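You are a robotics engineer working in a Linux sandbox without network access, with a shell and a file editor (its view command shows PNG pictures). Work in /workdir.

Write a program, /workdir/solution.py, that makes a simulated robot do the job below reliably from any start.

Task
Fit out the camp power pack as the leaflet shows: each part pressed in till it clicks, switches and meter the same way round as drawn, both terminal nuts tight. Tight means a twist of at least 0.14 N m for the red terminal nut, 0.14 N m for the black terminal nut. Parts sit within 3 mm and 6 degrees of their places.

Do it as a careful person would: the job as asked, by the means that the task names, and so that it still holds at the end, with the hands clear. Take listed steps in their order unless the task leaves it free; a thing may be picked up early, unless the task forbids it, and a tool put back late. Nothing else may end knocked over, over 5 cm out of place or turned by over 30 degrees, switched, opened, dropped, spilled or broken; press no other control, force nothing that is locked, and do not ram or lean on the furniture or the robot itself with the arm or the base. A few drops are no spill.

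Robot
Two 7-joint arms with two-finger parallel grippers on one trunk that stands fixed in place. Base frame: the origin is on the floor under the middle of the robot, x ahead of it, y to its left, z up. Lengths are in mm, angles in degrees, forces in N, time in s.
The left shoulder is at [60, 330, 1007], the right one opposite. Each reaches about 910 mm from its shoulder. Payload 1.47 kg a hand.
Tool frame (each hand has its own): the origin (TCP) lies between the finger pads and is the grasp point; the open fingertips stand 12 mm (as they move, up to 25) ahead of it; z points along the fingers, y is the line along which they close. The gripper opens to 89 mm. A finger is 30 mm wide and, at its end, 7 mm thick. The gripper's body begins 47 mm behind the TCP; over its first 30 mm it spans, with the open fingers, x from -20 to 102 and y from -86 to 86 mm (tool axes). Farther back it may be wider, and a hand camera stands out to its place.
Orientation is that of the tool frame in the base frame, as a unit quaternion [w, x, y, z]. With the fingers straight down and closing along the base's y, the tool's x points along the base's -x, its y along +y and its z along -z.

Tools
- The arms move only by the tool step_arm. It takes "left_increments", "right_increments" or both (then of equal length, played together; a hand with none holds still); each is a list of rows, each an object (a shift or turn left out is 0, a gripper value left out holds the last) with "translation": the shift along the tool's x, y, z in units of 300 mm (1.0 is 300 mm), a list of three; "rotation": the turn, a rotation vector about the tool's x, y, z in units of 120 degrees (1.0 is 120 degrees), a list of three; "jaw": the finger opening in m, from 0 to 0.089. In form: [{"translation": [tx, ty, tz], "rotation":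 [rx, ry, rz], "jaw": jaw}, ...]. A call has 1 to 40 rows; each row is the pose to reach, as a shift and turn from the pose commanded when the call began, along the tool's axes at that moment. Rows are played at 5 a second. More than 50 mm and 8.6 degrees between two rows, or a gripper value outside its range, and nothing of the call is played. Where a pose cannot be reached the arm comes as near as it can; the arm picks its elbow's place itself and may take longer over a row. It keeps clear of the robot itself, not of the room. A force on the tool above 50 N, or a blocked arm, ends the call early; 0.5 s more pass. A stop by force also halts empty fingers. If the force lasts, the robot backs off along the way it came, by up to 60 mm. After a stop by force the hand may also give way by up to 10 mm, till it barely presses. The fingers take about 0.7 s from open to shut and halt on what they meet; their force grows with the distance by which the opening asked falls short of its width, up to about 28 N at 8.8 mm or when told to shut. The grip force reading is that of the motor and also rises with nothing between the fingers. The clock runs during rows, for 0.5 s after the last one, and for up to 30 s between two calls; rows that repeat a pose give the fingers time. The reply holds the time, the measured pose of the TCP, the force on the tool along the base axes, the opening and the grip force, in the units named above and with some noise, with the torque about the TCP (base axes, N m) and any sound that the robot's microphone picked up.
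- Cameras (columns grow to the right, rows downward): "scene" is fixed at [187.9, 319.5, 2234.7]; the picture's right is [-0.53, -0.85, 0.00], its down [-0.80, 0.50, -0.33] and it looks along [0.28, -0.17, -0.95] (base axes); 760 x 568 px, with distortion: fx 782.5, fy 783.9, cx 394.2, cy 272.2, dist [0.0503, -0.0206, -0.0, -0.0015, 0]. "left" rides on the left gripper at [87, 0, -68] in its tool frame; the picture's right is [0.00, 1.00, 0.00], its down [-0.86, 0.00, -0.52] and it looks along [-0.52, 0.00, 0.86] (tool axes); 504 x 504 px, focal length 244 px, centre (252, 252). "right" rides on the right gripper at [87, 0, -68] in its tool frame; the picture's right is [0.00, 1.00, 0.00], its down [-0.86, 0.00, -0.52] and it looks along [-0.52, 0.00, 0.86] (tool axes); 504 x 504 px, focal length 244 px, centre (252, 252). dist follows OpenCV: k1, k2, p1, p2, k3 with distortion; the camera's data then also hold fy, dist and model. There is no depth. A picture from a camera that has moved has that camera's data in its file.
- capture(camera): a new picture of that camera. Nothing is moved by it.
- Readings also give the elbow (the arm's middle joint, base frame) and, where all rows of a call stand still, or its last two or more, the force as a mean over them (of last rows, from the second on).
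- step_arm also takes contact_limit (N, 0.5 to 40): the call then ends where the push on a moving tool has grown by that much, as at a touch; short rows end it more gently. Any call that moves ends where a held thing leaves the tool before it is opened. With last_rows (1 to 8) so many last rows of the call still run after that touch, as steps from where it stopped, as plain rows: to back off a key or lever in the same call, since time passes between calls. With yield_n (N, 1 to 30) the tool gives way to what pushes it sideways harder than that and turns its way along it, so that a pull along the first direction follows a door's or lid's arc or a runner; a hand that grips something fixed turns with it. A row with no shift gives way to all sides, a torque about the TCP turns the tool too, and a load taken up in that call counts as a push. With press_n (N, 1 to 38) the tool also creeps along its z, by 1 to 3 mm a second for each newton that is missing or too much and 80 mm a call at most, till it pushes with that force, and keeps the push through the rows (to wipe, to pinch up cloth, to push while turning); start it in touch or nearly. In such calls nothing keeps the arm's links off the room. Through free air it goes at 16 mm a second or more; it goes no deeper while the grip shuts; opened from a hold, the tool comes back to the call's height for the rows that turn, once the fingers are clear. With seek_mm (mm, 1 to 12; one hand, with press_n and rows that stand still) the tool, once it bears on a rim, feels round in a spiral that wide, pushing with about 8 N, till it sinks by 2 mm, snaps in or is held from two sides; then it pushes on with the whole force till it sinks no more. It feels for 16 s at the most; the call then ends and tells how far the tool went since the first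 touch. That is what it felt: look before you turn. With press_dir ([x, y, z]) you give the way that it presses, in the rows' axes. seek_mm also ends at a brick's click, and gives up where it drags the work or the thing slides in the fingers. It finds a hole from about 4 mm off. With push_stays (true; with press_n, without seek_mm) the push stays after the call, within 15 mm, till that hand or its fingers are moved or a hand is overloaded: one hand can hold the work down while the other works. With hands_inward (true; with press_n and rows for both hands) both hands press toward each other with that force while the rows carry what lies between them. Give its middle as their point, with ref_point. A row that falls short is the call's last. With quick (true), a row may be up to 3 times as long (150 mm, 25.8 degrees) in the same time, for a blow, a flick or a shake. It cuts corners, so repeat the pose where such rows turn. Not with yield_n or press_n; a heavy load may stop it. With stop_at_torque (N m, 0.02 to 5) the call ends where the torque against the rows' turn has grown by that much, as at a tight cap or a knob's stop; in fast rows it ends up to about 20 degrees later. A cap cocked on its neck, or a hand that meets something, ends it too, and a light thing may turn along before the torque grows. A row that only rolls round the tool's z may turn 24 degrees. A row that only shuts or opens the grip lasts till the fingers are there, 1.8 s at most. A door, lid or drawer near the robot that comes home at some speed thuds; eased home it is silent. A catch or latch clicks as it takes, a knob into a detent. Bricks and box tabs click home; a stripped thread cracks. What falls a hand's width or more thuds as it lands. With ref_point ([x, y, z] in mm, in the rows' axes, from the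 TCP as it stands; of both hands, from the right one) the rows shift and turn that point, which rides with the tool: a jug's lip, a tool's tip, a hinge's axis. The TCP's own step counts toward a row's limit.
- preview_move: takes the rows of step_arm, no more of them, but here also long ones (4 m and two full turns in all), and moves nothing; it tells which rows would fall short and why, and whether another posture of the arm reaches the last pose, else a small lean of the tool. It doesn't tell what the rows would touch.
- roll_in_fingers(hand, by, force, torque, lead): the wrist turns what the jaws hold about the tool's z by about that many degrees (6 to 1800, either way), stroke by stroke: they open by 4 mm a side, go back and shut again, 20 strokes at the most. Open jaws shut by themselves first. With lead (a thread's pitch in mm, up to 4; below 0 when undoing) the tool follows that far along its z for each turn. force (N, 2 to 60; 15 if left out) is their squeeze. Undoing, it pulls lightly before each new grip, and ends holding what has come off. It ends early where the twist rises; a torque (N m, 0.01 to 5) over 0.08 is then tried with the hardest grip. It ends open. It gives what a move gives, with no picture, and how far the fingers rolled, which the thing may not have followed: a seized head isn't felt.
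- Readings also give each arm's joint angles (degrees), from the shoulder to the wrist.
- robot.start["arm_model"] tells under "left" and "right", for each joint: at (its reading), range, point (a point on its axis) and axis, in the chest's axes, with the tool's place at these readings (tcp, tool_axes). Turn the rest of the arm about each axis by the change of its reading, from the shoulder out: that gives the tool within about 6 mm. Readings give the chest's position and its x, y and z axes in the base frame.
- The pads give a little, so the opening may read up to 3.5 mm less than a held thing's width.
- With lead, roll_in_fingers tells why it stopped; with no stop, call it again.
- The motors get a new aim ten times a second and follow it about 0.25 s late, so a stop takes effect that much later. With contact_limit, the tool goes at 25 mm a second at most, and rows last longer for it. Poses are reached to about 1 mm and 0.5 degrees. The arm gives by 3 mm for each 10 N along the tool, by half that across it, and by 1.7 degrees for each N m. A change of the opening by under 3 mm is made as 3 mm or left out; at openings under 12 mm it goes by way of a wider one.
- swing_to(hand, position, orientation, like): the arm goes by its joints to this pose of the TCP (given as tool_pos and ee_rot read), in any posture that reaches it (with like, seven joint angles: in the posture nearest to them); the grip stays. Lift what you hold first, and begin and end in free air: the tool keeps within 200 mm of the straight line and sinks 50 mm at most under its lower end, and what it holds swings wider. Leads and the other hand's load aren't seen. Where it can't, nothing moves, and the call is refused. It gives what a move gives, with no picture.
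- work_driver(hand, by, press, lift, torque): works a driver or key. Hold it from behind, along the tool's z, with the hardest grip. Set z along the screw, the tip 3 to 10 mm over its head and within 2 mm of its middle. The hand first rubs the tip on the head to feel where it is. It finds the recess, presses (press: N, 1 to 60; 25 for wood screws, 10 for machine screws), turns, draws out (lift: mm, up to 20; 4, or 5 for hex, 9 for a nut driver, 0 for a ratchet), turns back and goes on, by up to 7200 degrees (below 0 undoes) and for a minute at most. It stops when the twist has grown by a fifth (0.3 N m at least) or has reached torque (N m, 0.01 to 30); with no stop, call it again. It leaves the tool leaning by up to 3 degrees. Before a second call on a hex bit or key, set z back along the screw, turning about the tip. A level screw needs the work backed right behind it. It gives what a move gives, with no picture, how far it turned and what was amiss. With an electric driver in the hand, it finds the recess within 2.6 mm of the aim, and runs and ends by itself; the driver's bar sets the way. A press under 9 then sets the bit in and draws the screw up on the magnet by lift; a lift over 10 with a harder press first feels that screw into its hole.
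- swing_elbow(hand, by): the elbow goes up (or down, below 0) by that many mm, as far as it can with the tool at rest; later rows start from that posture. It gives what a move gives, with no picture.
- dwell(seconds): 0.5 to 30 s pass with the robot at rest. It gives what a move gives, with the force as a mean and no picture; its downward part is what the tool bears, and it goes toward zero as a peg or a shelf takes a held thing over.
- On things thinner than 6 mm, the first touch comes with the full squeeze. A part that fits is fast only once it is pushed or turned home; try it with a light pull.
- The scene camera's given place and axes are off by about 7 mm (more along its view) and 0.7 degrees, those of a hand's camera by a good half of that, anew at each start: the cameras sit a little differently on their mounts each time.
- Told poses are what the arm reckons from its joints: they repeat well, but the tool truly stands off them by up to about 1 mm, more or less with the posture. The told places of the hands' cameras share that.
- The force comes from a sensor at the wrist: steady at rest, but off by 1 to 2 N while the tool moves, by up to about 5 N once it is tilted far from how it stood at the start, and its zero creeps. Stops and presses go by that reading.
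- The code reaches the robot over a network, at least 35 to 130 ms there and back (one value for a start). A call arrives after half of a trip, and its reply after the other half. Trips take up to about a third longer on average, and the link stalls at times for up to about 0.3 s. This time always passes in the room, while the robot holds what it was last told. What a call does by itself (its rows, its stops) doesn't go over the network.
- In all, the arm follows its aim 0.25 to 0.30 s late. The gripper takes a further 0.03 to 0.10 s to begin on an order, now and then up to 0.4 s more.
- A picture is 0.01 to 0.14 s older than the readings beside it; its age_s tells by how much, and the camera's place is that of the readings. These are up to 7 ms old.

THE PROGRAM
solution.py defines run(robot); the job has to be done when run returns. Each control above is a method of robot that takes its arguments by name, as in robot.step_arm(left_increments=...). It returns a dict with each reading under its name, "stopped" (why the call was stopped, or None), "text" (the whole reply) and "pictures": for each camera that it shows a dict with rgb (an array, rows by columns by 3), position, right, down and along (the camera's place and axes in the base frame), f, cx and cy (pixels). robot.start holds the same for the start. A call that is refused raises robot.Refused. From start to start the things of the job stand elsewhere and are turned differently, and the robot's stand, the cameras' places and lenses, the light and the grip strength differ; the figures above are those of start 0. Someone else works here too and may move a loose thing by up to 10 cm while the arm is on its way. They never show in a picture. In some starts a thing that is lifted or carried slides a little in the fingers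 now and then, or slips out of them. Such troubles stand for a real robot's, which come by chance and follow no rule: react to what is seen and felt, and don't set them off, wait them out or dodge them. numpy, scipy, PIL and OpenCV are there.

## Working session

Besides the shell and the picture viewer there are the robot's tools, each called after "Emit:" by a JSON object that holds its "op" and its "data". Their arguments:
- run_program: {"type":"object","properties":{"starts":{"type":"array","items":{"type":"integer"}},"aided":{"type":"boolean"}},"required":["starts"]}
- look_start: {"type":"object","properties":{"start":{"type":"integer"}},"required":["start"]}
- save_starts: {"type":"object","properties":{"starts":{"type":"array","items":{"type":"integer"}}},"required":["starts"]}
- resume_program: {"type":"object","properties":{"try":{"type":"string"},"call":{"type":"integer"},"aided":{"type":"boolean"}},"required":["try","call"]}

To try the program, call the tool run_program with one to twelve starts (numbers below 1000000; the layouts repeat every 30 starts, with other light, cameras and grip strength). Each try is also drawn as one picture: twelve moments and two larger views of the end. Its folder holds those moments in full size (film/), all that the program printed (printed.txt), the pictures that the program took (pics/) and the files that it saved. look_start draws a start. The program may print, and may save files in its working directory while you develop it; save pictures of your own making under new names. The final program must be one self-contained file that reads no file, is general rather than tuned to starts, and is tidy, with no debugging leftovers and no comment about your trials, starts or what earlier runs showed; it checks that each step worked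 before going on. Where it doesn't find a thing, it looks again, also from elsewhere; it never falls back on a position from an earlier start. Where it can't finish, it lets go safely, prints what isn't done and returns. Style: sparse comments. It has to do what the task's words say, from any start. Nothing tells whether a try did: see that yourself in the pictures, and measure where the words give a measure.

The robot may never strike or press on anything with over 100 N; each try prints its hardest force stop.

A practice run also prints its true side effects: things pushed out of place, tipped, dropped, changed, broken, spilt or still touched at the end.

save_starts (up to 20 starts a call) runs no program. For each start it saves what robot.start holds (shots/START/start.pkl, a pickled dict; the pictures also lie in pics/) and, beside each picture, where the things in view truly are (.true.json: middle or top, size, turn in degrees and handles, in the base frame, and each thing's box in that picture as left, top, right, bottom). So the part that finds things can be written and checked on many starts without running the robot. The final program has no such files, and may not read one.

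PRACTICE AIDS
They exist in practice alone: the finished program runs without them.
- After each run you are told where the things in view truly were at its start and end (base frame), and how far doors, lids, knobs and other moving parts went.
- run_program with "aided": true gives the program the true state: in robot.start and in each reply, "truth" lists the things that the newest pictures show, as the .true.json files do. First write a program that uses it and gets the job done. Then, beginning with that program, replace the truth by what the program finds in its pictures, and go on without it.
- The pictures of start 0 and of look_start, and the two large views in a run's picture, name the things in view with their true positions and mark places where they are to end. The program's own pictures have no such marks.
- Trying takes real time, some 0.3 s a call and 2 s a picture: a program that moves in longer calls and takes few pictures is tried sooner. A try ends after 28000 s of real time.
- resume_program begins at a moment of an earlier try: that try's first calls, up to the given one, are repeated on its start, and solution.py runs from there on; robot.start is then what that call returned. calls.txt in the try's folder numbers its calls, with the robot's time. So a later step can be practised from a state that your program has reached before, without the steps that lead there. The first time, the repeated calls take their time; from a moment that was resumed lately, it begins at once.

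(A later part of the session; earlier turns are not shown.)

```bash
cd /workdir; cat src/e_find.py src/e_stock.py src/f_grasp.py
```

```text
# ---------------------------------------------------------------- finding the pack

def find_pack(views):
    """Matches the pack's face against top views at its height; returns the pose and the match."""
    cell = 4.0
    x, y = np.meshgrid(np.arange(-158, 160, cell / 2) - 1, np.arange(-98, 100, cell / 2) - 1)
    hit = PACK.cast(np.array([0, 0, 1e5]), np.c_[x.ravel(), y.ravel(), np.full(x.size, -1e5)])[1]
    face = np.array([COLOURS[s.colour] for s in PACK.solids], np.float32)[hit].reshape(x.shape + (3,))
    face = cv2.GaussianBlur(cv2.resize(face, None, fx=0.5, fy=0.5, interpolation=cv2.INTER_AREA), (0, 0), 0.8)
    grid = np.stack(np.meshgrid(np.arange(-480, 480, cell), np.arange(-480, 480, cell), 0.0), -1)[:, :, 0]
    best = (-1.0, None)
    for view in views:
        image = cv2.GaussianBlur(view.image, (0, 0), 1.5)
        image[view.hidden] = np.median(image[~view.hidden], 0)
        for yaw in range(-180, 180, 3):
            frame = pose(rot(EZ, yaw), (550, 0, TABLE + PACK_HEIGHT))
            uv = view.project(apply(frame, grid))
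            top = np.where(view.inside(uv)[..., None], view.read(uv, image), np.float32(1))
            _, score, _, (col, row) = cv2.minMaxLoc(cv2.matchTemplate(top, face, cv2.TM_CCOEFF_NORMED))
            if score > best[0] and top[row:row + 50, col:col + 80].std() > 0.03:
                best = (score, frame @ shift(*(grid[row, col] + (158, 98, 0))))
    return best[1], best[0]


def calibrate(views, pack, reaches):
    """Fits the cameras' mounts and the pack's pose to the pack's edges in all views."""
    cameras = list(dict.fromkeys(v.camera for v in views))
    prior = np.concatenate([(30, 30, 1.0, 0.2)] + [(4, 4, 4, 0.008, 0.008, 0.008)] * len(cameras)
                           + [(0.25, 0.25, 0.25)] * len(views))
    x = np.concatenate([(0, 0, pack[2, 3] - TABLE - PACK_HEIGHT, 0)] + [c.offset for c in cameras]
                       + [v.nudge for v in views])
    columns = [np.r_[0:4, 4 + 6 * cameras.index(v.camera) + np.arange(6), 4 + 6 * len(cameras) + 3 * k + np.arange(3)]
               for k, v in enumerate(views)]

    def pack_at(x):
        return pose(rotvec(EZ * x[3]) @ pack[:3, :3], x[:3] + (*pack[:2, 3], TABLE + PACK_HEIGHT))

    def errors(line, x):
        return line.error(pack_at(x), line.view.placed(x[4:10], x[10:13]))

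    for reach in reaches:
        lines = [Outline(v, PACK, pack_at(x)).search(reach) for v in views]
        for scale in np.linspace(reach * 0.6, max(0.35, reach * 0.2), 4):
            H, g = np.diag(prior ** -2), x / prior ** 2
            for line, cols in zip(lines, columns):
                r = errors(line, x[cols])
                J = np.column_stack([(errors(line, x[cols] + d) - r) / 1e-4 for d in np.eye(13) * 1e-4])
                w = line.weight / (1 + (r / scale) ** 2) ** 2 / max(1.0, reach / 2) ** 2
                H[np.ix_(cols, cols)] += J.T @ (J * w[:, None])
                g[cols] += J.T @ (w * r)
            x = x - np.linalg.solve(H, g)
        for view, cols in zip(views, columns):
            view.camera.offset, view.nudge = x[cols[4:10]], x[cols[10:]]
            view.update()
    return pack_at(x)


def learn_grey(views, pack):
    """Scales each camera's colours by those of the table round the pack."""
    P = square((*pack[:2, 3], TABLE), 30, 12.0)
    for camera in {v.camera for v in views}:
        mine = [v for v in views if v.camera is camera]
        camera.grey = np.median(np.vstack([
            v.read(v.project(P), v.rgb)[v.shows(P, v.hidden | v.mask([apply(pack, PACK.points)], 4))] for v in mine]), 0)
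        for view in mine:
            view.update()


def find_table(views, pack):
    """The outline of the table, and the leaflet's pose from the lower edge that it stands on."""
    cell, count = 4.0, 200
    frame = pack @ shift(0, 100, TABLE - pack[2, 3])
    P = apply(frame, square(np.zeros(3), count, cell))
    bare = seen = 0.0
    for view in views:
        value = view.image.mean(2)
        busy = cv2.blur(value ** 2, (5, 5)) - cv2.blur(value, (5, 5)) ** 2 > 0.035 ** 2
        plain = (np.ptp(view.image, axis=2) < 0.14 * value) & (value > 0.7) & (value < 1.25) & ~busy
        shown = view.shows(P, view.hidden | view.mask([apply(pack, PACK.points)], 3))
        shown &= np.linalg.norm(P - view.eye, axis=2) < 700
        bare, seen = bare + shown * view.read(view.project(P), np.float32(plain)), seen + shown
    bare = bare / np.maximum(seen, 1)
    top = ndimage.binary_opening(bare > 0.7, np.ones((7, 7)))
    about = np.all(np.abs(apply(inv(pack), P)[..., :2]) < (330, 170), axis=2)
    parts = ndimage.label(top | about)[0]
    top &= parts == parts[about][0]
    (left, right), (near, far) = (np.flatnonzero(n > 0.35 * n.max())[[0, -1]] for n in (top.sum(0), top.sum(1)))
    evidence = np.zeros(top.shape, np.float32)
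    evidence[near + 2:far - 1, left + 2:right - 1] = ((bare - 0.5) * (seen > 0))[near + 2:far - 1, left + 2:right - 1]
    x, y = np.meshgrid(np.arange(-64, 65) * cell, np.arange(-12, 13) * cell)
    template = np.float32((y < -10) | (np.abs(x) > 222 + np.maximum(y, 0))) - ((np.abs(x) < 210) & (y > 0))
    best = (-np.inf, None)
    for yaw in np.arange(-45, 45, 1.5):
        turned = cv2.warpAffine(evidence, cv2.getRotationMatrix2D((count, count), yaw, 1), evidence.shape)
        _, score, _, at = cv2.minMaxLoc(cv2.matchTemplate(turned, template, cv2.TM_CCORR))
        if score > best[0]:
            best = (score, frame @ pose(rot(EZ, yaw)) @ shift(*((np.add(at, (64, 12)) - count) * cell)))
    leaflet = best[1] @ pose(rot(EX, LEAFLET_SLOPE), (0, 6, 5))
    leaflet = refine(lambda T: [Outline(v, LEAFLET, T) for v in views], LEAFLET, leaflet,
                     (8, 5, 2, 0.3, 0.1, 2), (16, 12, 8, 5, 3), best[1][:3, :3])
    return P[[near, near, far, far], [left, right, right, left]], leaflet, best[0] / np.abs(template).sum() * 2


# ---------------------------------------------------------------- finding the loose things

HUES = dict(red=(2, 8), orange=(25, 7), wood=(35, 8), yellow=(47, 8), green=(125, 25), blue=(221, 16))
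KIT = {}
for _kind, _colour in [step[:2] for step in STEPS] + [(RACK, "wood"), (BLOCK, "wood")]:
    KIT.setdefault(_kind, {})[_colour] = None


def likeness(rgb):
    """How much each pixel looks like each colour, on a ground that is 1."""
    hue, sat, value = np.moveaxis(cv2.cvtColor(np.maximum(rgb, 1e-3), cv2.COLOR_RGB2HSV), -1, 0)
    blueness = (rgb[..., 2] - rgb[..., 0]) / np.maximum(value, 0.3)
    vivid, dull = ramp(sat, 0.15, 0.3) * ramp(value, 0.25, 0.45), ramp(sat, 0.28, 0.16)
    out = {name: vivid * ramp(np.abs(wrap(hue - centre)), 1.7 * width, width) for name, (centre, width) in HUES.items()}
    out["black"] = ramp(value, 0.9, 0.6) * ramp(sat * value, 0.18, 0.1)
    out["hole"] = ramp(value, 0.72, 0.55)
    out["white"] = out["grey"] = dull * ramp(value, 0.35, 0.5) * (0.75 + ramp(np.abs(value - 1), 0.03, 0.07) / 4)
    out["clear"] = ramp(blueness, 0.02, 0.05) * dull * ramp(value, 0.6, 0.72)
    out["bright"] = dull * ramp(value, 1.05, 1.12)
    out["bare"] = ramp(sat, 0.2, 0.1) * ramp(value, 0.58, 0.88) * (1 - out["bright"])
    return out


def gains(rgb):
    """For each colour, how much better it explains each pixel than the bare ground does."""
    like = likeness(rgb)
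    out = {name: 1.25 * value - 0.25 - 0.75 * like["bare"] - 0.25 * like["bare"] * value
           for name, value in like.items()}
    out["grey"] = out["grey"] - 0.6 * like["black"]
    out["white"] = out["white"] - like["black"]
    out["glass"] = 0.6 - 1.4 * like["bright"] - 0.4 * like["bare"]
    out["clear"] = like["grey"] * (1 - like["hole"]) * (2 * like["clear"] - 1)
    return out


class Sight:
    """A view of the table, evened out so that the bare table is 1 all over."""

    def __init__(self, view, world):
        self.view = view
        self.hidden = view.hidden | ~view.mask([world.table]) | view.mask(world.fixtures(), 3)
        small = cv2.resize(view.image, None, fx=1 / 6, fy=1 / 6, interpolation=cv2.INTER_AREA)
        shown = cv2.resize(np.float32(self.hidden), small.shape[1::-1], interpolation=cv2.INTER_AREA) == 0
        light = np.ones(3, np.float32)
        for tint, dark, blur in ((0.1, 0.7, 40), (0.035, 0.85, 12), (0.025, 0.9, 5), (0.02, 0.92, 4)):
            ratio = small / light
            value = ratio.mean(2)
            bare = np.float32(shown & (np.ptp(ratio, axis=2) < tint) & (value > dark) & (value * dark < 1))[..., None]
            light = ((cv2.GaussianBlur(small * bare, (0, 0), blur) + 0.01 * light)
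                     / (cv2.GaussianBlur(bare, (0, 0), blur)[..., None] + 0.01))
        self.image = view.image / cv2.resize(light, view.image.shape[1::-1])
        self.taken = {}

    def covered(self, but=None):
        return np.any([self.hidden] + [mask for thing, mask in self.taken.items() if thing is not but], 0)

    def take(self, thing):
        grow = 2 + int(1.5 * self.view.f / np.linalg.norm(thing.middle - self.view.eye))
        self.taken[thing] = self.view.mask(thing.bodies(), grow)

    def sample(self, P, but=None):
        """Colours at points, and which of the points are shown."""
        return self.view.read(self.view.project(P), self.image), self.view.shows(P, self.covered(but))


def best_sights(sights, spot, radius, but=None, count=3):
    """The views that show a spot best."""
    P = square(spot, 4, radius / 4)
    worth = np.array([(s.view.shows(P, s.covered(but)).mean() * (s.view.eye - spot)[2]) ** 2
                      / np.sum((s.view.eye - spot) ** 2) ** 2 for s in sights])
    return [sights[k] for k in np.argsort(-worth)[:count] if worth[k] > 0.15 * worth.max()]


def labels(view, shape, T, P):
    """Which solid a view should show at each of the points."""
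    return shape.cast(apply(inv(T), view.eye), (P.reshape(-1, 3) - view.eye) @ T[:3, :3])[1]


def match(sights, kind, colours, spot, but=None):
    """For each way that a kind can rest, its likeliest rough pose near a spot: (score, thing)."""
    shape = kind.shape
    cell, half, reach = kind.radius / 15, 21, 13
    centre = np.array([*spot[:2], TABLE + 12])
    poses = [pose(rot(EZ, yaw), (*spot[:2], TABLE)) @ kind.rests[k] for k, yaw in kind.ways]
    scores = np.zeros((len(poses), len(colours), (2 * reach + 1) ** 2), np.float32)
    for sight in sights:
        rgb, shown = sight.sample(square(centre, half + reach, cell), but)
        gain = gains(rgb)
        seen = np.array([labels(sight.view, shape, T, square(centre, half, cell)) for T in poses])
        for name in {s.colour for s in shape.solids}:
            template = np.float32(np.isin(seen, [i for i, s in enumerate(shape.solids) if s.colour == name]))
            for k, colour in enumerate(colours if name == "paint" else [name]):
                windows = sliding_window_view(np.float32(gain[colour] * shown), (2 * half + 1,) * 2)
                product = template @ windows.reshape(scores.shape[2], -1).T
                scores[:, slice(k, k + 1) if name == "paint" else slice(None)] += product[:, None]
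    steps, out = square(np.zeros(3), reach, cell).reshape(-1, 3), []
    for rest in range(len(kind.rests)):
        mine = np.flatnonzero([k == rest for k, _ in kind.ways])
        way, k, at = np.unravel_index(np.argmax(scores[mine]), scores[mine].shape)
        out.append((scores[mine[way], k, at] * cell ** 2 * (1.0 if rest < kind.usual else 0.85),
                    Thing(kind, colours[k], shift(*steps[at]) @ poses[mine[way]])))
    return out


def explained(sights, thing, but=None):
    """The area that a thing explains better than the bare table, the area shown and the area hidden."""
    cell = thing.kind.radius / 24
    P = square(thing.middle, 36, cell)
    total = area = unseen = 0.0
    for sight in sights:
        rgb, shown = sight.sample(P, but)
        gain, seen = gains(rgb), labels(sight.view, thing.kind.shape, thing.pose, P).reshape(shown.shape)
        for i, solid in enumerate(thing.kind.shape.solids):
            total += gain[solid.tint(thing.colour)][shown & (seen == i)].sum()
        area += (shown & (seen >= 0)).sum()
        unseen += (~shown & (seen >= 0)).sum()
    return np.array([total, area, unseen]) * cell ** 2


def settle(sights, thing, but=None):
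    """Fits a resting thing's pose to its edges."""
    shape, hidden = thing.kind.shape, [s.covered(but) for s in sights]
    nearest = min(np.linalg.norm(s.view.eye - thing.middle) for s in sights)
    first = float(np.clip((2 + thing.kind.radius / 30) * sights[0].view.f / nearest, 2.5, 7))
    thing.pose = refine(lambda T: [Outline(s.view, shape, T, thing.colour, h) for s, h in zip(sights, hidden)],
                        shape, thing.pose, (2, 2, 0.01, 0.01, 0.01, 8), np.geomspace(first, 1.5, 4))
    return thing


def identify(sights, spot, kinds, but=None):
    """The thing that best explains what the views show at a spot, if any does."""
    found = []
    for kind, colours in kinds.items():
        chosen = best_sights(sights, spot, kind.radius, but)
        rough = match(chosen, kind, list(colours), spot, but) if chosen else []
        if rough and kind.radius > 50:
            chosen = best_sights(sights, rough[0][1].middle, kind.radius, but) or chosen
            rough = match(chosen, kind, list(colours), rough[0][1].middle, but)
        found += [(score / len(chosen), thing, chosen) for score, thing in rough]
    found.sort(key=lambda entry: -entry[0])
    best = (0.0, None)
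    for score, thing, chosen in found[:5]:
        if score > 0.6 * found[0][0]:
            gain, area, unseen = explained(chosen, settle(chosen, thing, but), but) / len(chosen)
            lines = [Outline(s.view, thing.kind.shape, thing.pose, thing.colour, s.covered(but)) for s in chosen]
            thing.fit = np.average([o.support() for o in lines], weights=[len(o.uv) + 1 for o in lines])
            thing.share = gain / max(area, 1)
            plain = thing.fit > 0.3 and thing.share > 0.2 or thing.fit > 0.12 and thing.kind is COVER and thing.share > 0.4
            if plain and area > 0.6 * unseen and gain * (thing.fit + 0.1) > best[0]:
                best = (gain * (thing.fit + 0.1), thing)
    return best[1]


def discover(sights, centre, radius):
    """Finds the things round a spot that are not accounted for yet."""
    cell = 3.0
    P = square((*centre[:2], TABLE + 10), int(radius / cell), cell)
    likes, weights = [], []
    for sight in sights:
        rgb, shown = sight.sample(P)
        like = likeness(rgb)
        like["white"], like["black"] = like["bright"], like["black"] * like["hole"]
        likes.append(np.float16([like[name] for name in SEEDS]))
        weights.append(shown * np.float32((300 / np.linalg.norm(P - sight.view.eye, axis=2)) ** 4))
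    total = np.maximum(sum(weights), 0.3)
    tried, found = np.zeros(total.shape, bool), []
    maps = None
    while True:
        if maps is None:
            maps = sum(like * (w * s.view.shows(P, s.covered())) for like, w, s in zip(likes, weights, sights)) / total
            maps = ndimage.gaussian_filter(maps, (0, 2, 2))
        strength = maps.sum(0) * ~tried
        at = np.unravel_index(np.argmax(strength), strength.shape)
        if strength[at] < 0.35:
            return found
        present = {name for name, value in zip(SEEDS, maps[(slice(None), *at)]) if value > 0.2 * strength[at]}
        kinds = {kind: colours for kind, colours in KIT.items()
                 if present & {s.tint(c) for s in kind.shape.solids for c in colours if not s.flat}}
        tried |= np.linalg.norm(P - P[at], axis=2) < 14
        thing = identify(sights, P[at], kinds)
        if thing:
            found.append(thing)
            maps = None
            for sight in sights:
                sight.take(thing)


SEEDS = list(HUES) + ["black", "white", "clear"]


# ---------------------------------------------------------------- grasps

class Grasp:
    """A tool pose in a part's frame and the width held; snug if the pads lie flat on the part."""

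    def __init__(self, T, width, cost, snug=True):
        self.pose, self.width, self.cost, self.snug = T, width, cost, snug

    def turned(self, S):
        return Grasp(S @ self.pose, self.width, self.cost, self.snug)


def effort(area, lean):
    return 60.0 / area + (lean / 22.0) ** 2


def bite(solid, closing, approach, walls, lean):
    """Places the pads over as much of a solid as the walls (normal, least height) allow."""
    R = np.column_stack([np.cross(closing, approach), closing, approach])
    centre, half = (solid.lo + solid.hi) / 2, (solid.hi - solid.lo) / 2
    endways = abs(closing[2]) > 0.9
    width = 2 * half[0] if solid.round and not endways else 2 * float(np.abs(closing) @ half)
    if width > 60:
        return None
    first, second = (EX, EY) if endways else (EZ, np.cross(EZ, closing))
    line = solid.round and not endways
    spans = [min(float(np.abs(axis) @ half), 16) for axis in (first, second * (not line))]
    a, b = np.meshgrid(*[(np.arange(12) - 5.5) / 6 * s for s in spans])
    face = (np.outer(a, first) + np.outer(b, second)) @ R
    inset = 3.0 * line * np.abs(second @ R)
    dx, dz = np.arange(-27, 27.1, 0.5), np.arange(-14, 27, 0.5)
    in_x = np.clip(15.5 - inset[0] - np.abs(face[:, 0] - dx[:, None]), 0, 1)
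    in_z = np.clip(19.0 - inset[2] - np.abs(face[:, 2] - dz[:, None] + 18.5), 0, 1)
    area = in_x @ in_z.T / len(face) * 4 * spans[0] * (spans[1] or 8)
    pads = corners((-15, -width / 2 - 12, -37), (15, width / 2 + 12, 0)) @ R.T + centre
    for normal, least in walls:
        along = normal @ R
        area = area * ((pads @ normal).min() + along[0] * dx[:, None] + along[2] * dz >= least)
    i, j = np.unravel_index(np.argmax(area * (1 - 0.002 * np.abs(dx)[:, None] - 0.001 * np.abs(dz))), area.shape)
    if area[i, j] < 36:
        return None
    return Grasp(pose(R, centre + R @ (dx[i], 0, dz[j] - tip(width))), width, effort(area[i, j], lean) + 1.5 * endways)


def symmetries(kind):
    count = kind.turns or 24
    return np.array([pose(rot(EZ, 360 * k / count)) for k in range(count)])


@functools.lru_cache(maxsize=None)
def head_grasps(kind):
    """Grasps from above with which a part can be pressed in; one of each symmetric set."""
    solid = kind.shape.solids[kind.head[0]]
    out = []
    for turn in np.arange(0, 360 / (kind.turns or 24), 15 if solid.round else 90):
        closing = rot(EZ, turn) @ EY
        for lean in (0, 6, -6, 12, -12, 18, -18, 24, -24):
            out.append(bite(solid, closing, rot(closing, lean) @ -EZ, [(EZ, kind.head[1])], lean))
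    return [g for g in out if g is not None]


@functools.lru_cache(maxsize=None)
def table_grasps(kind, rest, by_foot):
    """Grasps of a resting part: by its foot, leaving the head free, or anywhere firm."""
    up = kind.rests[rest][2, :3]
    solid = kind.shape.solids[(kind.foot if by_foot else kind.head)[0]]
    walls = [(up, (kind.shape.points @ up).min() + 1.7)] + [(-EZ, -kind.foot[1])] * by_foot
    if not solid.round:
        ways = [(solid, EX), (solid, EY)]
    elif abs(up[2]) > 0.9:
        ways = [(solid, rot(EZ, turn) @ EX) for turn in range(0, 180, 15)]
    else:
        ways = [(solid, unit(np.cross(up, EZ)))]
    if not by_foot:
        low, high = kind.shape.lo[2], kind.shape.hi[2]
        ways.append((box(*(solid.hi - solid.lo)[:2] * 0.7, (low, high), "paint"), EZ))
    out = []
    for (part, closing), sign in itertools.product(ways, (1, -1)):
        if abs(closing @ up) < 0.4:
            down = unit(closing * (closing @ up) - up)
            for lean in (0, 10, -10, 20, -20, 30, -30, 38, -38, 46, -46):
                out.append(bite(part, sign * closing, rot(closing, lean) @ down, walls, lean))
    return [g for g in out if g is not None]


@functools.lru_cache(maxsize=None)
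def loose_grasps(kind, rest):
    """Grasps of a resting part from any side, in which it may turn as the fingers shut."""
    P = apply(kind.rests[rest], kind.shape.points)
    top, long = P[:, 2].max(), kind is COVER
    pad = np.array([(x, 0, z) for x in np.arange(-14, 15, 2.0) for z in np.arange(-36, 0, 2.0)])
    out = []
    for side, lean, roll in itertools.product((0, 180) if long else range(0, 360, 12),
                                              (0, 7, -7, 13, -13, 19, -19, 26, -26, 35), (0, 10, -10, 17, -17)):
        R = rot(EZ, side) @ rot(EX, roll) @ tool_axes(0, lean)
        along, across = rot(EZ, side)[:, :2].T
        width = float(np.ptp(P @ R[:, 1]))
        face, drop = pad @ R.T, width / 2 * abs(R[2, 1])
        for depth in {min(top - 1.7, 19.0), min(top - 1.7, 9.0 + 2 * drop)}:
            rise = top - depth + drop + 15 * abs(R[2, 0])
            covered = face[face[:, 2] + rise + drop < top]
            if len(covered) < 20 or width > 60:
                continue
            centre = across * (np.ptp(P @ across) / 2 + (P @ across).min()) - covered.mean(0) * (1, 1, 0) + rise * EZ
            for offset in (0, 25, -25, 45, -45) if long else (0, 6, -6):
                T = inv(kind.rests[rest]) @ pose(R, centre + offset * along) @ shift(z=-tip(width))
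                askew = 2.0 + abs(roll) / 7 + abs(offset) / (25 if long else 8)
                out.append(Grasp(T, width, effort(2.0 * len(covered), lean) + askew, snug=False))
    return sorted(out, key=lambda g: g.cost)
```

```bash
cd /workdir; cat src/g_world.py src/h_move.py src/i_plan.py
```

```text
# ---------------------------------------------------------------- what stands where

class Trouble(Exception):
    """A step did not work out."""


class Thing:
    """A loose thing, or a part that has been fitted."""

    def __init__(self, kind, colour, T):
        self.kind, self.colour, self.pose = kind, colour, T
        self.fitted, self.fit, self.share = False, 0.0, 0.0

    def __str__(self):
        return f"{self.colour} {self.kind.name}"

    @property
    def middle(self):
        return apply(self.pose, self.kind.shape.middle)

    @property
    def rest(self):
        return int(np.argmax([rest[2, :3] @ self.pose[2, :3] for rest in self.kind.rests]))

    def blocks(self):
        return moved(self.kind.shape.blocks, self.pose)

    def bodies(self):
        return [apply(self.pose, s.points) for s in self.kind.shape.solids if not s.flat]


class Hold:
    """A thing in a hand: its pose in the tool frame, and the opening that holds it."""

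    def __init__(self, thing, T, width):
        self.thing, self.pose, self.width = thing, T, width

    def blocks(self):
        return moved(self.thing.kind.shape.blocks, self.pose)


class World:
    """The table, the pack, the leaflet and the things round them, as last seen."""

    def __init__(self, shoulders):
        self.pack = self.leaflet = self.table = None
        self.things = []
        self.columns = np.array([block((x - 62, y - 62, TABLE), (x + 62, y + 62, z + 50)) for x, y, z in shoulders])

    def loose(self):
        return [t for t in self.things if not t.fitted]

    def within(self, P):
        """How far points lie inside the table's edge."""
        outline = np.float32(self.table[:, :2])
        return np.array([cv2.pointPolygonTest(outline, (float(x), float(y)), True) for x, y, _ in P])

    def fixtures(self):
        """Convex bodies that hide the table."""
        sheet = apply(self.leaflet, corners((-218, -4, -3), (218, 300, 0)))
        under = apply(self.leaflet, corners((-218, 0, 0), (218, 430, 0))) * (1, 1, 0) + TABLE * EZ
        case = apply(self.pack, corners((-162, -102, -PACK_HEIGHT), (162, 102, 0)))
        return ([np.vstack([sheet, under]), case] + list(block_corners(moved(PACK.blocks[1:], self.pack)))
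                + [body for t in self.things if t.fitted for body in t.bodies()])

    def obstacles(self, skip=None, floor=TABLE):
        if self.pack is None:
            return np.concatenate([[block((-500, -2000, 0), (2000, 2000, 1005))], self.columns])
        out = [[block((-500, -2000, 0), (2000, 2000, floor))], self.columns, moved(PACK.blocks, self.pack)]
        if self.leaflet is None:
            out.append(moved(block((-420, 180, -85), (420, 700, 180))[None], self.pack))
        else:
            out.append(moved(block((-222, -4, -12), (222, 305, 4))[None], self.leaflet))
        return np.concatenate(out + [t.blocks() for t in self.things if t is not skip])


# ---------------------------------------------------------------- getting about

OVER_ALL = TABLE + 42.0


class Mover(Body):
    """Takes the hands from place to place, clear of everything known."""

    def __init__(self, robot):
        super().__init__(robot)
        self.world = World([self.arms[h].shoulder for h in HANDS])
        self.held = dict.fromkeys(HANDS)
        self.hint = None

    def beside(self, hand):
        """The other arm and what it holds."""
        far = other(hand)
        load = [moved(self.held[far].blocks(), self.tool(far))] if self.held[far] else []
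        return np.concatenate([self.blocks(far)] + load)

    def room(self, hand, T, q, obstacles):
        """Clearance of the hand, its load and its arm at poses T with postures q."""
        load = [self.held[hand].blocks()] if self.held[hand] else []
        blocks = np.concatenate([hand_blocks(self.opening(hand))] + load)
        groups = moved(blocks, np.asarray(T).reshape(-1, 4, 4))
        if q is not None:
            groups = np.concatenate([groups, self.arms[hand].links(q)], 1)
        return clearance(groups, obstacles)

    def raised(self, hand, T, q, level):
        """The pose lifted to a height, drawn in where the arm is stretched, and its posture."""
        rise = level - T[2, 3]
        if rise < 2:
            return T, q
        outward = unit((T[:3, 3] - self.arms[hand].shoulder) * (1, 1, 0))
        poses = [shift(*(rise * (EZ - pull * outward))) @ T for pull in (0, 0.25, 0.6, -0.3)]
        postures, strain = self.arms[hand].solve(poses, q)
        best = np.argmin(strain + (0, 0.5, 1, 1))
        return (poses[best], postures[best]) if np.isfinite(strain[best]) else (None, None)

    def route(self, hand, goal, q, margin=20.0):
        """Lowest way to a pose: straight up, a swing of the joints, straight down."""
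        arm, start = self.arms[hand], self.tool(hand)
        coarse, fine = (np.concatenate([self.world.obstacles(floor=z), self.beside(hand)]) for z in (OVER_ALL, TABLE))
        low, high = sorted((start[2, 3], goal[2, 3]))
        for level in np.r_[np.arange(low, high, 45), high + np.array([0, 30, 60, 100, 150, 210, 280])]:
            up, q_up = self.raised(hand, start, self.joints(hand), level)
            over, q_over = self.raised(hand, goal, q, level)
            if up is None or over is None:
                continue
            path = np.linspace(q_up, q_over, 3 + int(np.abs(q_over - q_up).max() / 3))
            T = arm.forward(path)[0]
            astray = np.linalg.norm(T[:, :3, 3] - np.linspace(up[:3, 3], over[:3, 3], len(T)), axis=1).max()
            if astray > 190 or T[:, 2, 3].min() < min(up[2, 3], over[2, 3]) - 45:
                continue
            if self.room(hand, T, path, coarse).min() < margin:
                continue
            legs = [self.room(hand, [blend(a, b, t) for t in np.linspace(0, 1, 9)], None, fine)
                    for a, b in ((start, up), (goal, over))]
            if all(leg.min() > min(leg[0], 4) - 1 for leg in legs):
                return up, over, q_over
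        return None

    def travel(self, hand, goal, q=None):
        if q is None:
            q, strain = (a[0] for a in self.arms[hand].solve(goal))
            if not np.isfinite(strain):
                raise Trouble("out of reach")
        if max(gap(self.tool(hand), goal)) < 1:
            return
        way = self.route(hand, goal, q)
        if way is None:
            self.by_way_of_home(hand, q)
            way = self.route(hand, goal, q)
        if way is None:
            raise Trouble("no free way")
        self.follow(hand, *way)
        if gap(way[1], goal)[0] > 1:
            self.go(hand, goal)

    def follow(self, hand, up, over, q):
        if gap(self.tool(hand), up)[0] > 1:
            self.go(hand, up)
        try:
            self.check(hand, self.swing(hand, over, q), over)
        except self.robot.Refused:
            raise Trouble("the arm refused the swing") from None

    def by_way_of_home(self, hand, toward):
        """Goes to a roomy posture halfway, for moves that no single swing makes."""
        arm = self.arms[hand]
        for share, (q2, q4) in itertools.product((0.5, 0.0), ((0, 95), (-20, 115), (-15, 85))):
            middle = self.joints(hand) + share * (toward - self.joints(hand))
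            q = np.array([middle[0] + middle[2], q2, 0, q4, 0, 180 - q2 - q4, middle[6]])
            way = self.route(hand, arm.forward(q[None])[0][0], q)
            if way is not None:
                return self.follow(hand, *way)

    def check(self, hand, reply, goal=None):
        """Raises Trouble if the hand has lost its load or has not got to the goal."""
        hold = self.held[hand]
        if hold and self.opening(hand) < hold.width - 4:
            self.held[hand], self.hint = None, self.tool(hand)[:3, 3]
            raise Trouble(f"the {hold.thing} slipped out of the fingers")
        if goal is not None and (reply["stopped"] or np.any(np.array(gap(self.tool(hand), goal)) > (6, 3))):
            raise Trouble(f"the {hand} arm stopped short ({reply['stopped']})")

    def go(self, hand, goal, speed=200.0, **options):
        self.check(hand, self.line(hand, goal, speed, **options), goal)

    def park(self, hand):
        arm = self.arms[hand]
        side = np.sign(arm.shoulder[1])
        spot = arm.shoulder * (1, 1, 0) + (190, 280 * side, 1060)
        if np.linalg.norm(self.tool(hand)[:3, 3] - spot) > 20:
            self.travel(hand, pose(tool_axes(56 * side), spot))

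    def look(self, hand, target, distance, sides, tilts=(31, 15, 0)):
        """Takes a picture of a spot from the first of these ways that is open."""
        poses = []
        for tilt, side in itertools.product(tilts, sides):
            R = tool_axes(side, tilt)
            poses.append(pose(R, target - R @ (LENS[:3, 3] + distance * LENS[:3, 2])))
        q, strain = self.arms[hand].solve(poses)
        obstacles = np.concatenate([self.world.obstacles(None, OVER_ALL), self.beside(hand)])
        free = self.room(hand, poses, q, obstacles) > 22
        for k in np.argsort(strain + 0.25 * np.arange(len(poses)))[:12]:
            if free[k] and np.isfinite(strain[k]):
                try:
                    self.travel(hand, poses[k], q[k])
                except Trouble:
                    continue
                return self.picture(hand)
        return None


# ---------------------------------------------------------------- planning

STAND_OFF = 75.0
PLAY = (14.0, 7.0)


def mouth(kind):
    """Height of a part's origin over the face where it first meets its place."""
    return {NUT: 17.0, COVER: 17.0}.get(kind, 0.0)


class Planner(Mover):
    """Chooses hands, grasps and the way from the table to a place on the pack."""

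    def __init__(self, robot):
        super().__init__(robot)
        self.site, self.known = None, {}

    def aim_at(self, x, y):
        self.site, self.known = shift(x, y), {}

    def remembered(self, key, work):
            self.known[key] = work()

    def rate(self, hand, poses, openings, skip=None, margin=0.0, back=STAND_OFF):
        """Costs of tool poses that are come at along the fingers, and the postures that far back."""
        arm, poses = self.arms[hand], np.asarray(poses)
        q, cost = np.zeros((len(poses), 7)), np.full(len(poses), np.inf)
        k = np.flatnonzero(np.linalg.norm(poses[:, :3, 3] - 200 * poses[:, :3, 2] - arm.shoulder, axis=1) < 780)
        q[k], cost[k] = arm.solve(poses[k])
        k = np.flatnonzero(np.isfinite(cost))
        if len(k):
            links = arm.links(q[k])
            q[k], strain = arm.solve(poses[k] @ shift(z=-back), q[k])
            openings = np.broadcast_to(openings, len(poses))[k]
            hands = moved(np.array([hand_blocks(round(o, 1), back) for o in openings]), poses[k])
            tips = clearance(hands[:, :4], self.world.obstacles(skip, TABLE - 20), 15 + margin) - margin - 1
            rest = clearance(np.concatenate([hands[:, 4:], links], 1), self.world.obstacles(skip), 30 + margin) - margin - 3
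            cost[k] = np.where((tips > 0) & (rest > 0), np.maximum(cost[k], strain) + 2 * np.exp(-np.abs(tips) / 2.5)
                               + 2 * np.exp(-np.abs(rest) / 6), np.inf)
        return q, cost

    def detour(self, hand, poses):
        """A cost for leaving the hand's present pose."""
        return np.array([min(3.0, d / 25 + a / 15) for d, a in (gap(self.tool(hand), T) for T in poses)])

    def seating(self, hand, kind, grasps, widths):
        """Costs and postures of fitting a part held in each of these ways, for each way round."""
        seats = self.world.pack @ self.site @ shift(z=-kind.sink) @ symmetries(kind)
        poses = np.array([seats @ G for G in grasps]).reshape(-1, 4, 4)
        q, cost = self.rate(hand, poses, np.repeat(widths, len(seats)) + 9, back=kind.sink + mouth(kind) + 15)
        q, cost = q.reshape(len(grasps), -1, 7), cost.reshape(len(grasps), -1)
        if kind is NUT:
            cost = cost + np.where(self.strokes(q, cost) >= 45, 150 / np.maximum(self.strokes(q, cost), 1), np.inf)
        return q, cost

    @staticmethod
    def strokes(q, cost):
        """How far the hand can turn clockwise from each way round."""
        free = (cost < cost.min(1, keepdims=True) + 2.0)
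        free = free & np.roll(free, 1, 1) & (np.abs(q - np.roll(q, 1, 1)).max(2) < 30)
        return 15 * np.cumprod([np.roll(free, k, 1) for k in range(16)], 0).sum(0)

    def head_costs(self, hand, kind):
        """The cost of fitting a part with each head grasp."""
        grasps = head_grasps(kind)
        return self.remembered((hand, kind), lambda: [g.cost for g in grasps] + self.seating(
            hand, kind, [g.pose for g in grasps], [g.width for g in grasps])[1].min(1))

    def station(self, grasps, openings):
        """Where a part passes best between hands at these poses in its frame: cost, pose, postures."""
        a, b = (grasps[h][:3, 2] for h in HANDS)
        if not 30 < angle(a, b) < 165:
            return np.inf, None, None
        frame = np.column_stack([unit(np.cross(b - a, -a - b)), unit(b - a), unit(-a - b)]).T
        spots, drop = self.remembered("stations", self.stations)
        turns = [rot(EZ, yaw) @ rot(EY, pitch) @ frame for yaw in (0, 30, -30) for pitch in (0, -20)]
        X = np.array([pose(R, spot) for spot in spots for R in turns])
        cost, q = np.repeat(drop, len(turns)), {}
        for hand in HANDS:
            k = np.flatnonzero(np.isfinite(cost))
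            q[hand] = np.zeros((len(X), 7))
            q[hand][k], more = self.rate(hand, X[k] @ grasps[hand], openings[hand], margin=22)
            cost[k] += more
        for k in np.argsort(cost)[:10]:
            if np.isfinite(cost[k]):
                arms = {h: self.arms[h].links(q[h][k][None]) for h in HANDS}
                if clearance(arms["left"], arms["right"][0])[0] > 40:
                    return cost[k], X[k], {h: q[h][k] for h in HANDS}
        return np.inf, None, None

    def stations(self):
        """Spots for a handover, and a cost for the fall that a part could take from each."""
        spots = np.array(list(itertools.product(range(300, 620, 75), range(-280, 281, 80), (835, 885, 940))), float)
        spots = spots[(self.world.within(spots) > 70) & (clearance(
            np.array([[block(p - 30, p + 30)] for p in spots]), self.world.obstacles()) > 22)]
        over_pack = np.all(np.abs(apply(inv(self.world.pack), spots)[:, :2]) < (190, 130), axis=1)
        cost = (spots[:, 2] - 835) / 120 + 0.6 * over_pack + np.abs(spots[:, 1]) / 600
        order = np.argsort(cost)
        order = np.r_[order[~over_pack[order]][:24], order[over_pack[order]][:8]]
        return spots[order], cost[order]

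    def passing(self, giver, kind, grasp, width, stay=False):
        """The best way to hand over a part held at `grasp`: cost, the taker's grasp, pose, postures."""
        taker = other(giver)
        heads = [g.turned(S) for g in head_grasps(kind) for S in symmetries(kind)]
        cost = np.repeat(self.head_costs(taker, kind), kind.turns or 24)
        reaching = moved(np.array([hand_blocks(round(g.width + 12, 1), 40.0) for g in heads]),
                         np.array([g.pose for g in heads]))
        apart = clearance(reaching, moved(hand_blocks(round(width + 8, 1), 40.0), grasp), 15.0)
        cost = np.where(apart > 0.3, cost + 3 * np.exp(-np.abs(apart) / 3), np.inf)
        if stay:
            X = self.tool(giver) @ inv(grasp)
            poses = np.array([X @ g.pose for g in heads])
            here = cost + self.detour(taker, poses @ shift(z=-STAND_OFF))
            k = np.argmin(here)
            if here[k] < cost.min() + 2.5 and np.isfinite(self.arms[taker].solve(poses[k], self.joints(taker))[1][0]):
                return here[k], heads[k], X, None
        best = (np.inf, None, None, None)
        for k in np.argsort(cost)[:5]:
            if cost[k] + 2 < best[0]:
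                more, X, q = self.station({giver: grasp, taker: heads[k].pose},
                                          {giver: width + 8, taker: heads[k].width + 12})
                if cost[k] + more < best[0]:
                    best = (cost[k] + more, heads[k], X, q)
        return best

    def leads(self, hand, thing, every_way=True):
        """Grasps of a resting part that lead on to its place, each with a function for the cost of the rest."""
        kind = thing.kind
        if thing.pose[2, 2] > 0.9:
            return [(g.turned(S), lambda cost=cost: cost) for g, cost in zip(head_grasps(kind), self.head_costs(hand, kind))
                    for S in symmetries(kind)[:None if every_way else 1] if np.isfinite(cost)]
        if not np.isfinite(self.head_costs(other(hand), kind).min()):
            return []
        return [(g, lambda g=g: g.cost + self.remembered((hand, g), lambda: self.passing(hand, kind, g.pose, g.width)[0]) / 2)
                for g in table_grasps(kind, thing.rest, True)]

    def picks(self, hand, thing, grasps, stay):
        """For each grasp: the cost of taking the thing so, the opening to come with and the posture."""
        poses = np.array([thing.pose @ g.pose for g in grasps])
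        widths = np.array([g.width for g in grasps])
        q, cost = self.rate(hand, np.repeat(poses, 2, 0), (widths[:, None] + PLAY).ravel())
        narrow = cost.reshape(-1, 2).argmin(1)
        k = 2 * np.arange(len(grasps)) + narrow
        eyes = (poses @ shift(z=-STAND_OFF) @ LENS)[:, :3, 3]
        slant = np.degrees(np.arccos(unit(eyes - thing.middle)[:, 2]))
        blind = first_hit(moved(PACK.blocks[:1], self.world.pack), thing.middle, eyes - thing.middle) < 1
        cost = cost[k] + ramp(slant, 35, 70) * 1.5 + 1.5 * blind
        if stay:
            cost = cost + (self.detour(hand, poses @ shift(z=-STAND_OFF)) if hand == stay else 3.0)
        return cost, widths + np.array(PLAY)[narrow], q[k]

    def direct_plan(self, thing, stay=None):
        """The best pick from which a part goes on to its place without being put down."""
        options = []
        for hand in HANDS:
            leads = self.leads(hand, thing)
            if leads:
                costs, openings, q = self.picks(hand, thing, [g for g, _ in leads], stay)
                options += [(Plan(cost, thing, hand, g, opening, posture), then)
                            for cost, (g, then), opening, posture in zip(costs, leads, openings, q) if np.isfinite(cost)]
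        best = Plan(np.inf)
        for plan, then in sorted(options, key=lambda option: option[0].cost + option[0].grasp.cost):
            if plan.cost + plan.grasp.cost + 1.5 * (thing.pose[2, 2] < 0.9) < best.cost:
                plan.cost += then()
                best = min(best, plan, key=by_cost)
        return best

    def any_picks(self, thing, stay=None):
        """For each hand, its best few ways to lift a thing at all."""
        loose = loose_grasps(thing.kind, thing.rest)
        found = {hand: [] for hand in HANDS}
        for grasps in [table_grasps(thing.kind, thing.rest, False)] + [loose[k:k + 500] for k in range(0, len(loose), 500)]:
            best = min([p.cost for plans in found.values() for p in plans], default=np.inf)
            for hand in HANDS if grasps and min(g.cost for g in grasps) + 1.5 < best else ():
                found[hand] += [Plan(cost + g.cost, thing, hand, g, opening, q)
                                for g, cost, opening, q in zip(grasps, *self.picks(hand, thing, grasps, stay)) if cost < np.inf]
        return {hand: sorted(plans, key=by_cost)[:6] for hand, plans in found.items() if plans}

    def far_from(self, hand, spots):
        """A cost for working at spots far from a shoulder, or right under it."""
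        reach = np.linalg.norm((spots - self.arms[hand].shoulder)[:, :2], axis=1)
        return 3 * ramp(reach, 620, 790) + 9 * ramp(reach, 760, 850) + 3 * ramp(reach, 320, 200)

    def free_spots(self, thing):
        """Spots on the table with room for a thing, and a cost for each."""
        spots = apply(self.world.pack, square((0, -158, 0), 20, 32.0).reshape(-1, 3)) * (1, 1, 0) + TABLE * EZ
        inside = self.world.within(spots)
        spots, inside = spots[inside > 40], inside[inside > 40]
        room = clearance(np.array([[block(p + (-20, -20, 2), p + (20, 20, 30))] for p in spots]),
                         self.world.obstacles(thing, TABLE - 100), 100.0)
        wanted = 25 + thing.kind.radius * (1.0 if thing.kind is not COVER else 0.6)
        cost = 2 * ramp(room, wanted, 15) + ramp(inside, 90, 40) + np.linalg.norm(spots - thing.middle, axis=1) / 500
        return spots[room > 15], cost[room > 15]

    def berths(self, thing, spots, cost):
        """Resting poses at the cheapest of some spots, turned every way, and their costs."""
        order = np.argsort(cost)[:16]
        poses = np.array([pose(rot(EZ, yaw), spots[k]) @ thing.kind.rests[thing.rest] for k in order for yaw in range(0, 360, 30)])
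        blocks = moved(thing.kind.shape.blocks, poses)
        inside = self.world.within(block_corners(blocks[:, 0]).reshape(-1, 3)).reshape(len(poses), -1).min(1)
        free = (inside > 15) & (clearance(blocks, self.world.obstacles(thing, TABLE - 100)) > 14)
        return poses[free], np.repeat(cost[order], 12)[free]

    def shift_plan(self, thing, stay=None, aside=None):
        """The best way to put a thing down elsewhere: where it can be taken on from, or away from a spot."""
        starts, upright = self.any_picks(thing, stay), thing.pose[2, 2] > 0.9
        spots, cost = self.free_spots(thing)
        if not starts or not len(spots):
            return Plan(np.inf)
        onward = {None: []}
        if aside is None:
            cost = cost + 9 * ramp(np.linalg.norm(spots - thing.middle, axis=1), 60, 30) * (not upright)
            for hand in HANDS:
                leads = [(then(), g) for g, then in self.leads(hand, thing, upright and thing.kind.turns) if g.cost < 2.2 or upright]
                onward[hand] = sorted((lead for lead in leads if lead[0] < np.inf), key=lambda lead: lead[0])[:4]
        else:
            cost = cost + 9 * ramp(np.linalg.norm(spots - aside, axis=1), 150, 100)
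        best = Plan(np.inf)
        for (hand, plans), (then, leads) in itertools.product(starts.items(), onward.items()):
            if then and not leads:
                continue
            reach = self.far_from(hand, spots) + (self.far_from(then, spots) if then else self.far_from(other(hand), spots) / 4)
            poses, after = self.berths(thing, spots, cost + reach / 2)
            if not len(poses):
                continue
            if then:
                after = after + np.min([more + self.rate(then, poses @ g.pose, g.width + PLAY[0], thing)[1] for more, g in leads], 0)
            elif aside is None:
                after = after + 14.0
            order = np.argsort(after)[:60]
            for plan in plans:
                if plan.cost + after[order[0]] + 2 < best.cost:
                    total = plan.cost + after[order] + 2 + 0.7 * self.rate(
                        hand, poses[order] @ plan.grasp.pose, plan.grasp.width + PLAY[0], thing)[1]
                    if total.min() < best.cost:
                        best = Plan(total.min(), thing, hand, plan.grasp, plan.opening, plan.q, poses[order[np.argmin(total)]])
        return best

    def clearing_plan(self, thing):
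        """The best way to take away a neighbour that keeps the fingers from a thing."""
        best = Plan(np.inf)
        for near in self.world.loose():
            apart = clearance(thing.blocks()[None], near.blocks())[0]
            if near is not thing and near.kind not in (RACK, BLOCK) and apart < 40:
                self.world.things.remove(near)
                freed = [plans[0].cost for plans in self.any_picks(thing).values()]
                self.world.things.append(near)
                plan = self.shift_plan(near, aside=thing.middle)
                plan.cost += min(freed, default=30.0 + apart) + 4
                best = min(best, plan, key=by_cost)
        return best

    def plan(self, things, stay=None):
        """The next pick that brings one of these parts nearer to its place."""
        best = min((self.direct_plan(t, stay) for t in things), key=by_cost)
        if best.cost > 7.5:
            best = min([best] + [self.shift_plan(t, stay) for t in things], key=by_cost)
        if best.cost > 17:
            best = min([best] + [self.clearing_plan(t) for t in things], key=by_cost)
        return best


def by_cost(plan):
    return plan.cost


class Plan:
    """A pick; with a target, the thing is only to be put down there."""

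    def __init__(self, cost, thing=None, hand=None, grasp=None, opening=None, q=None, target=None):
        self.cost, self.thing, self.hand, self.grasp = cost, thing, hand, grasp
        self.opening, self.q, self.target = opening, q, target

    @property
    def pose(self):
        return self.thing.pose @ self.grasp.pose
```

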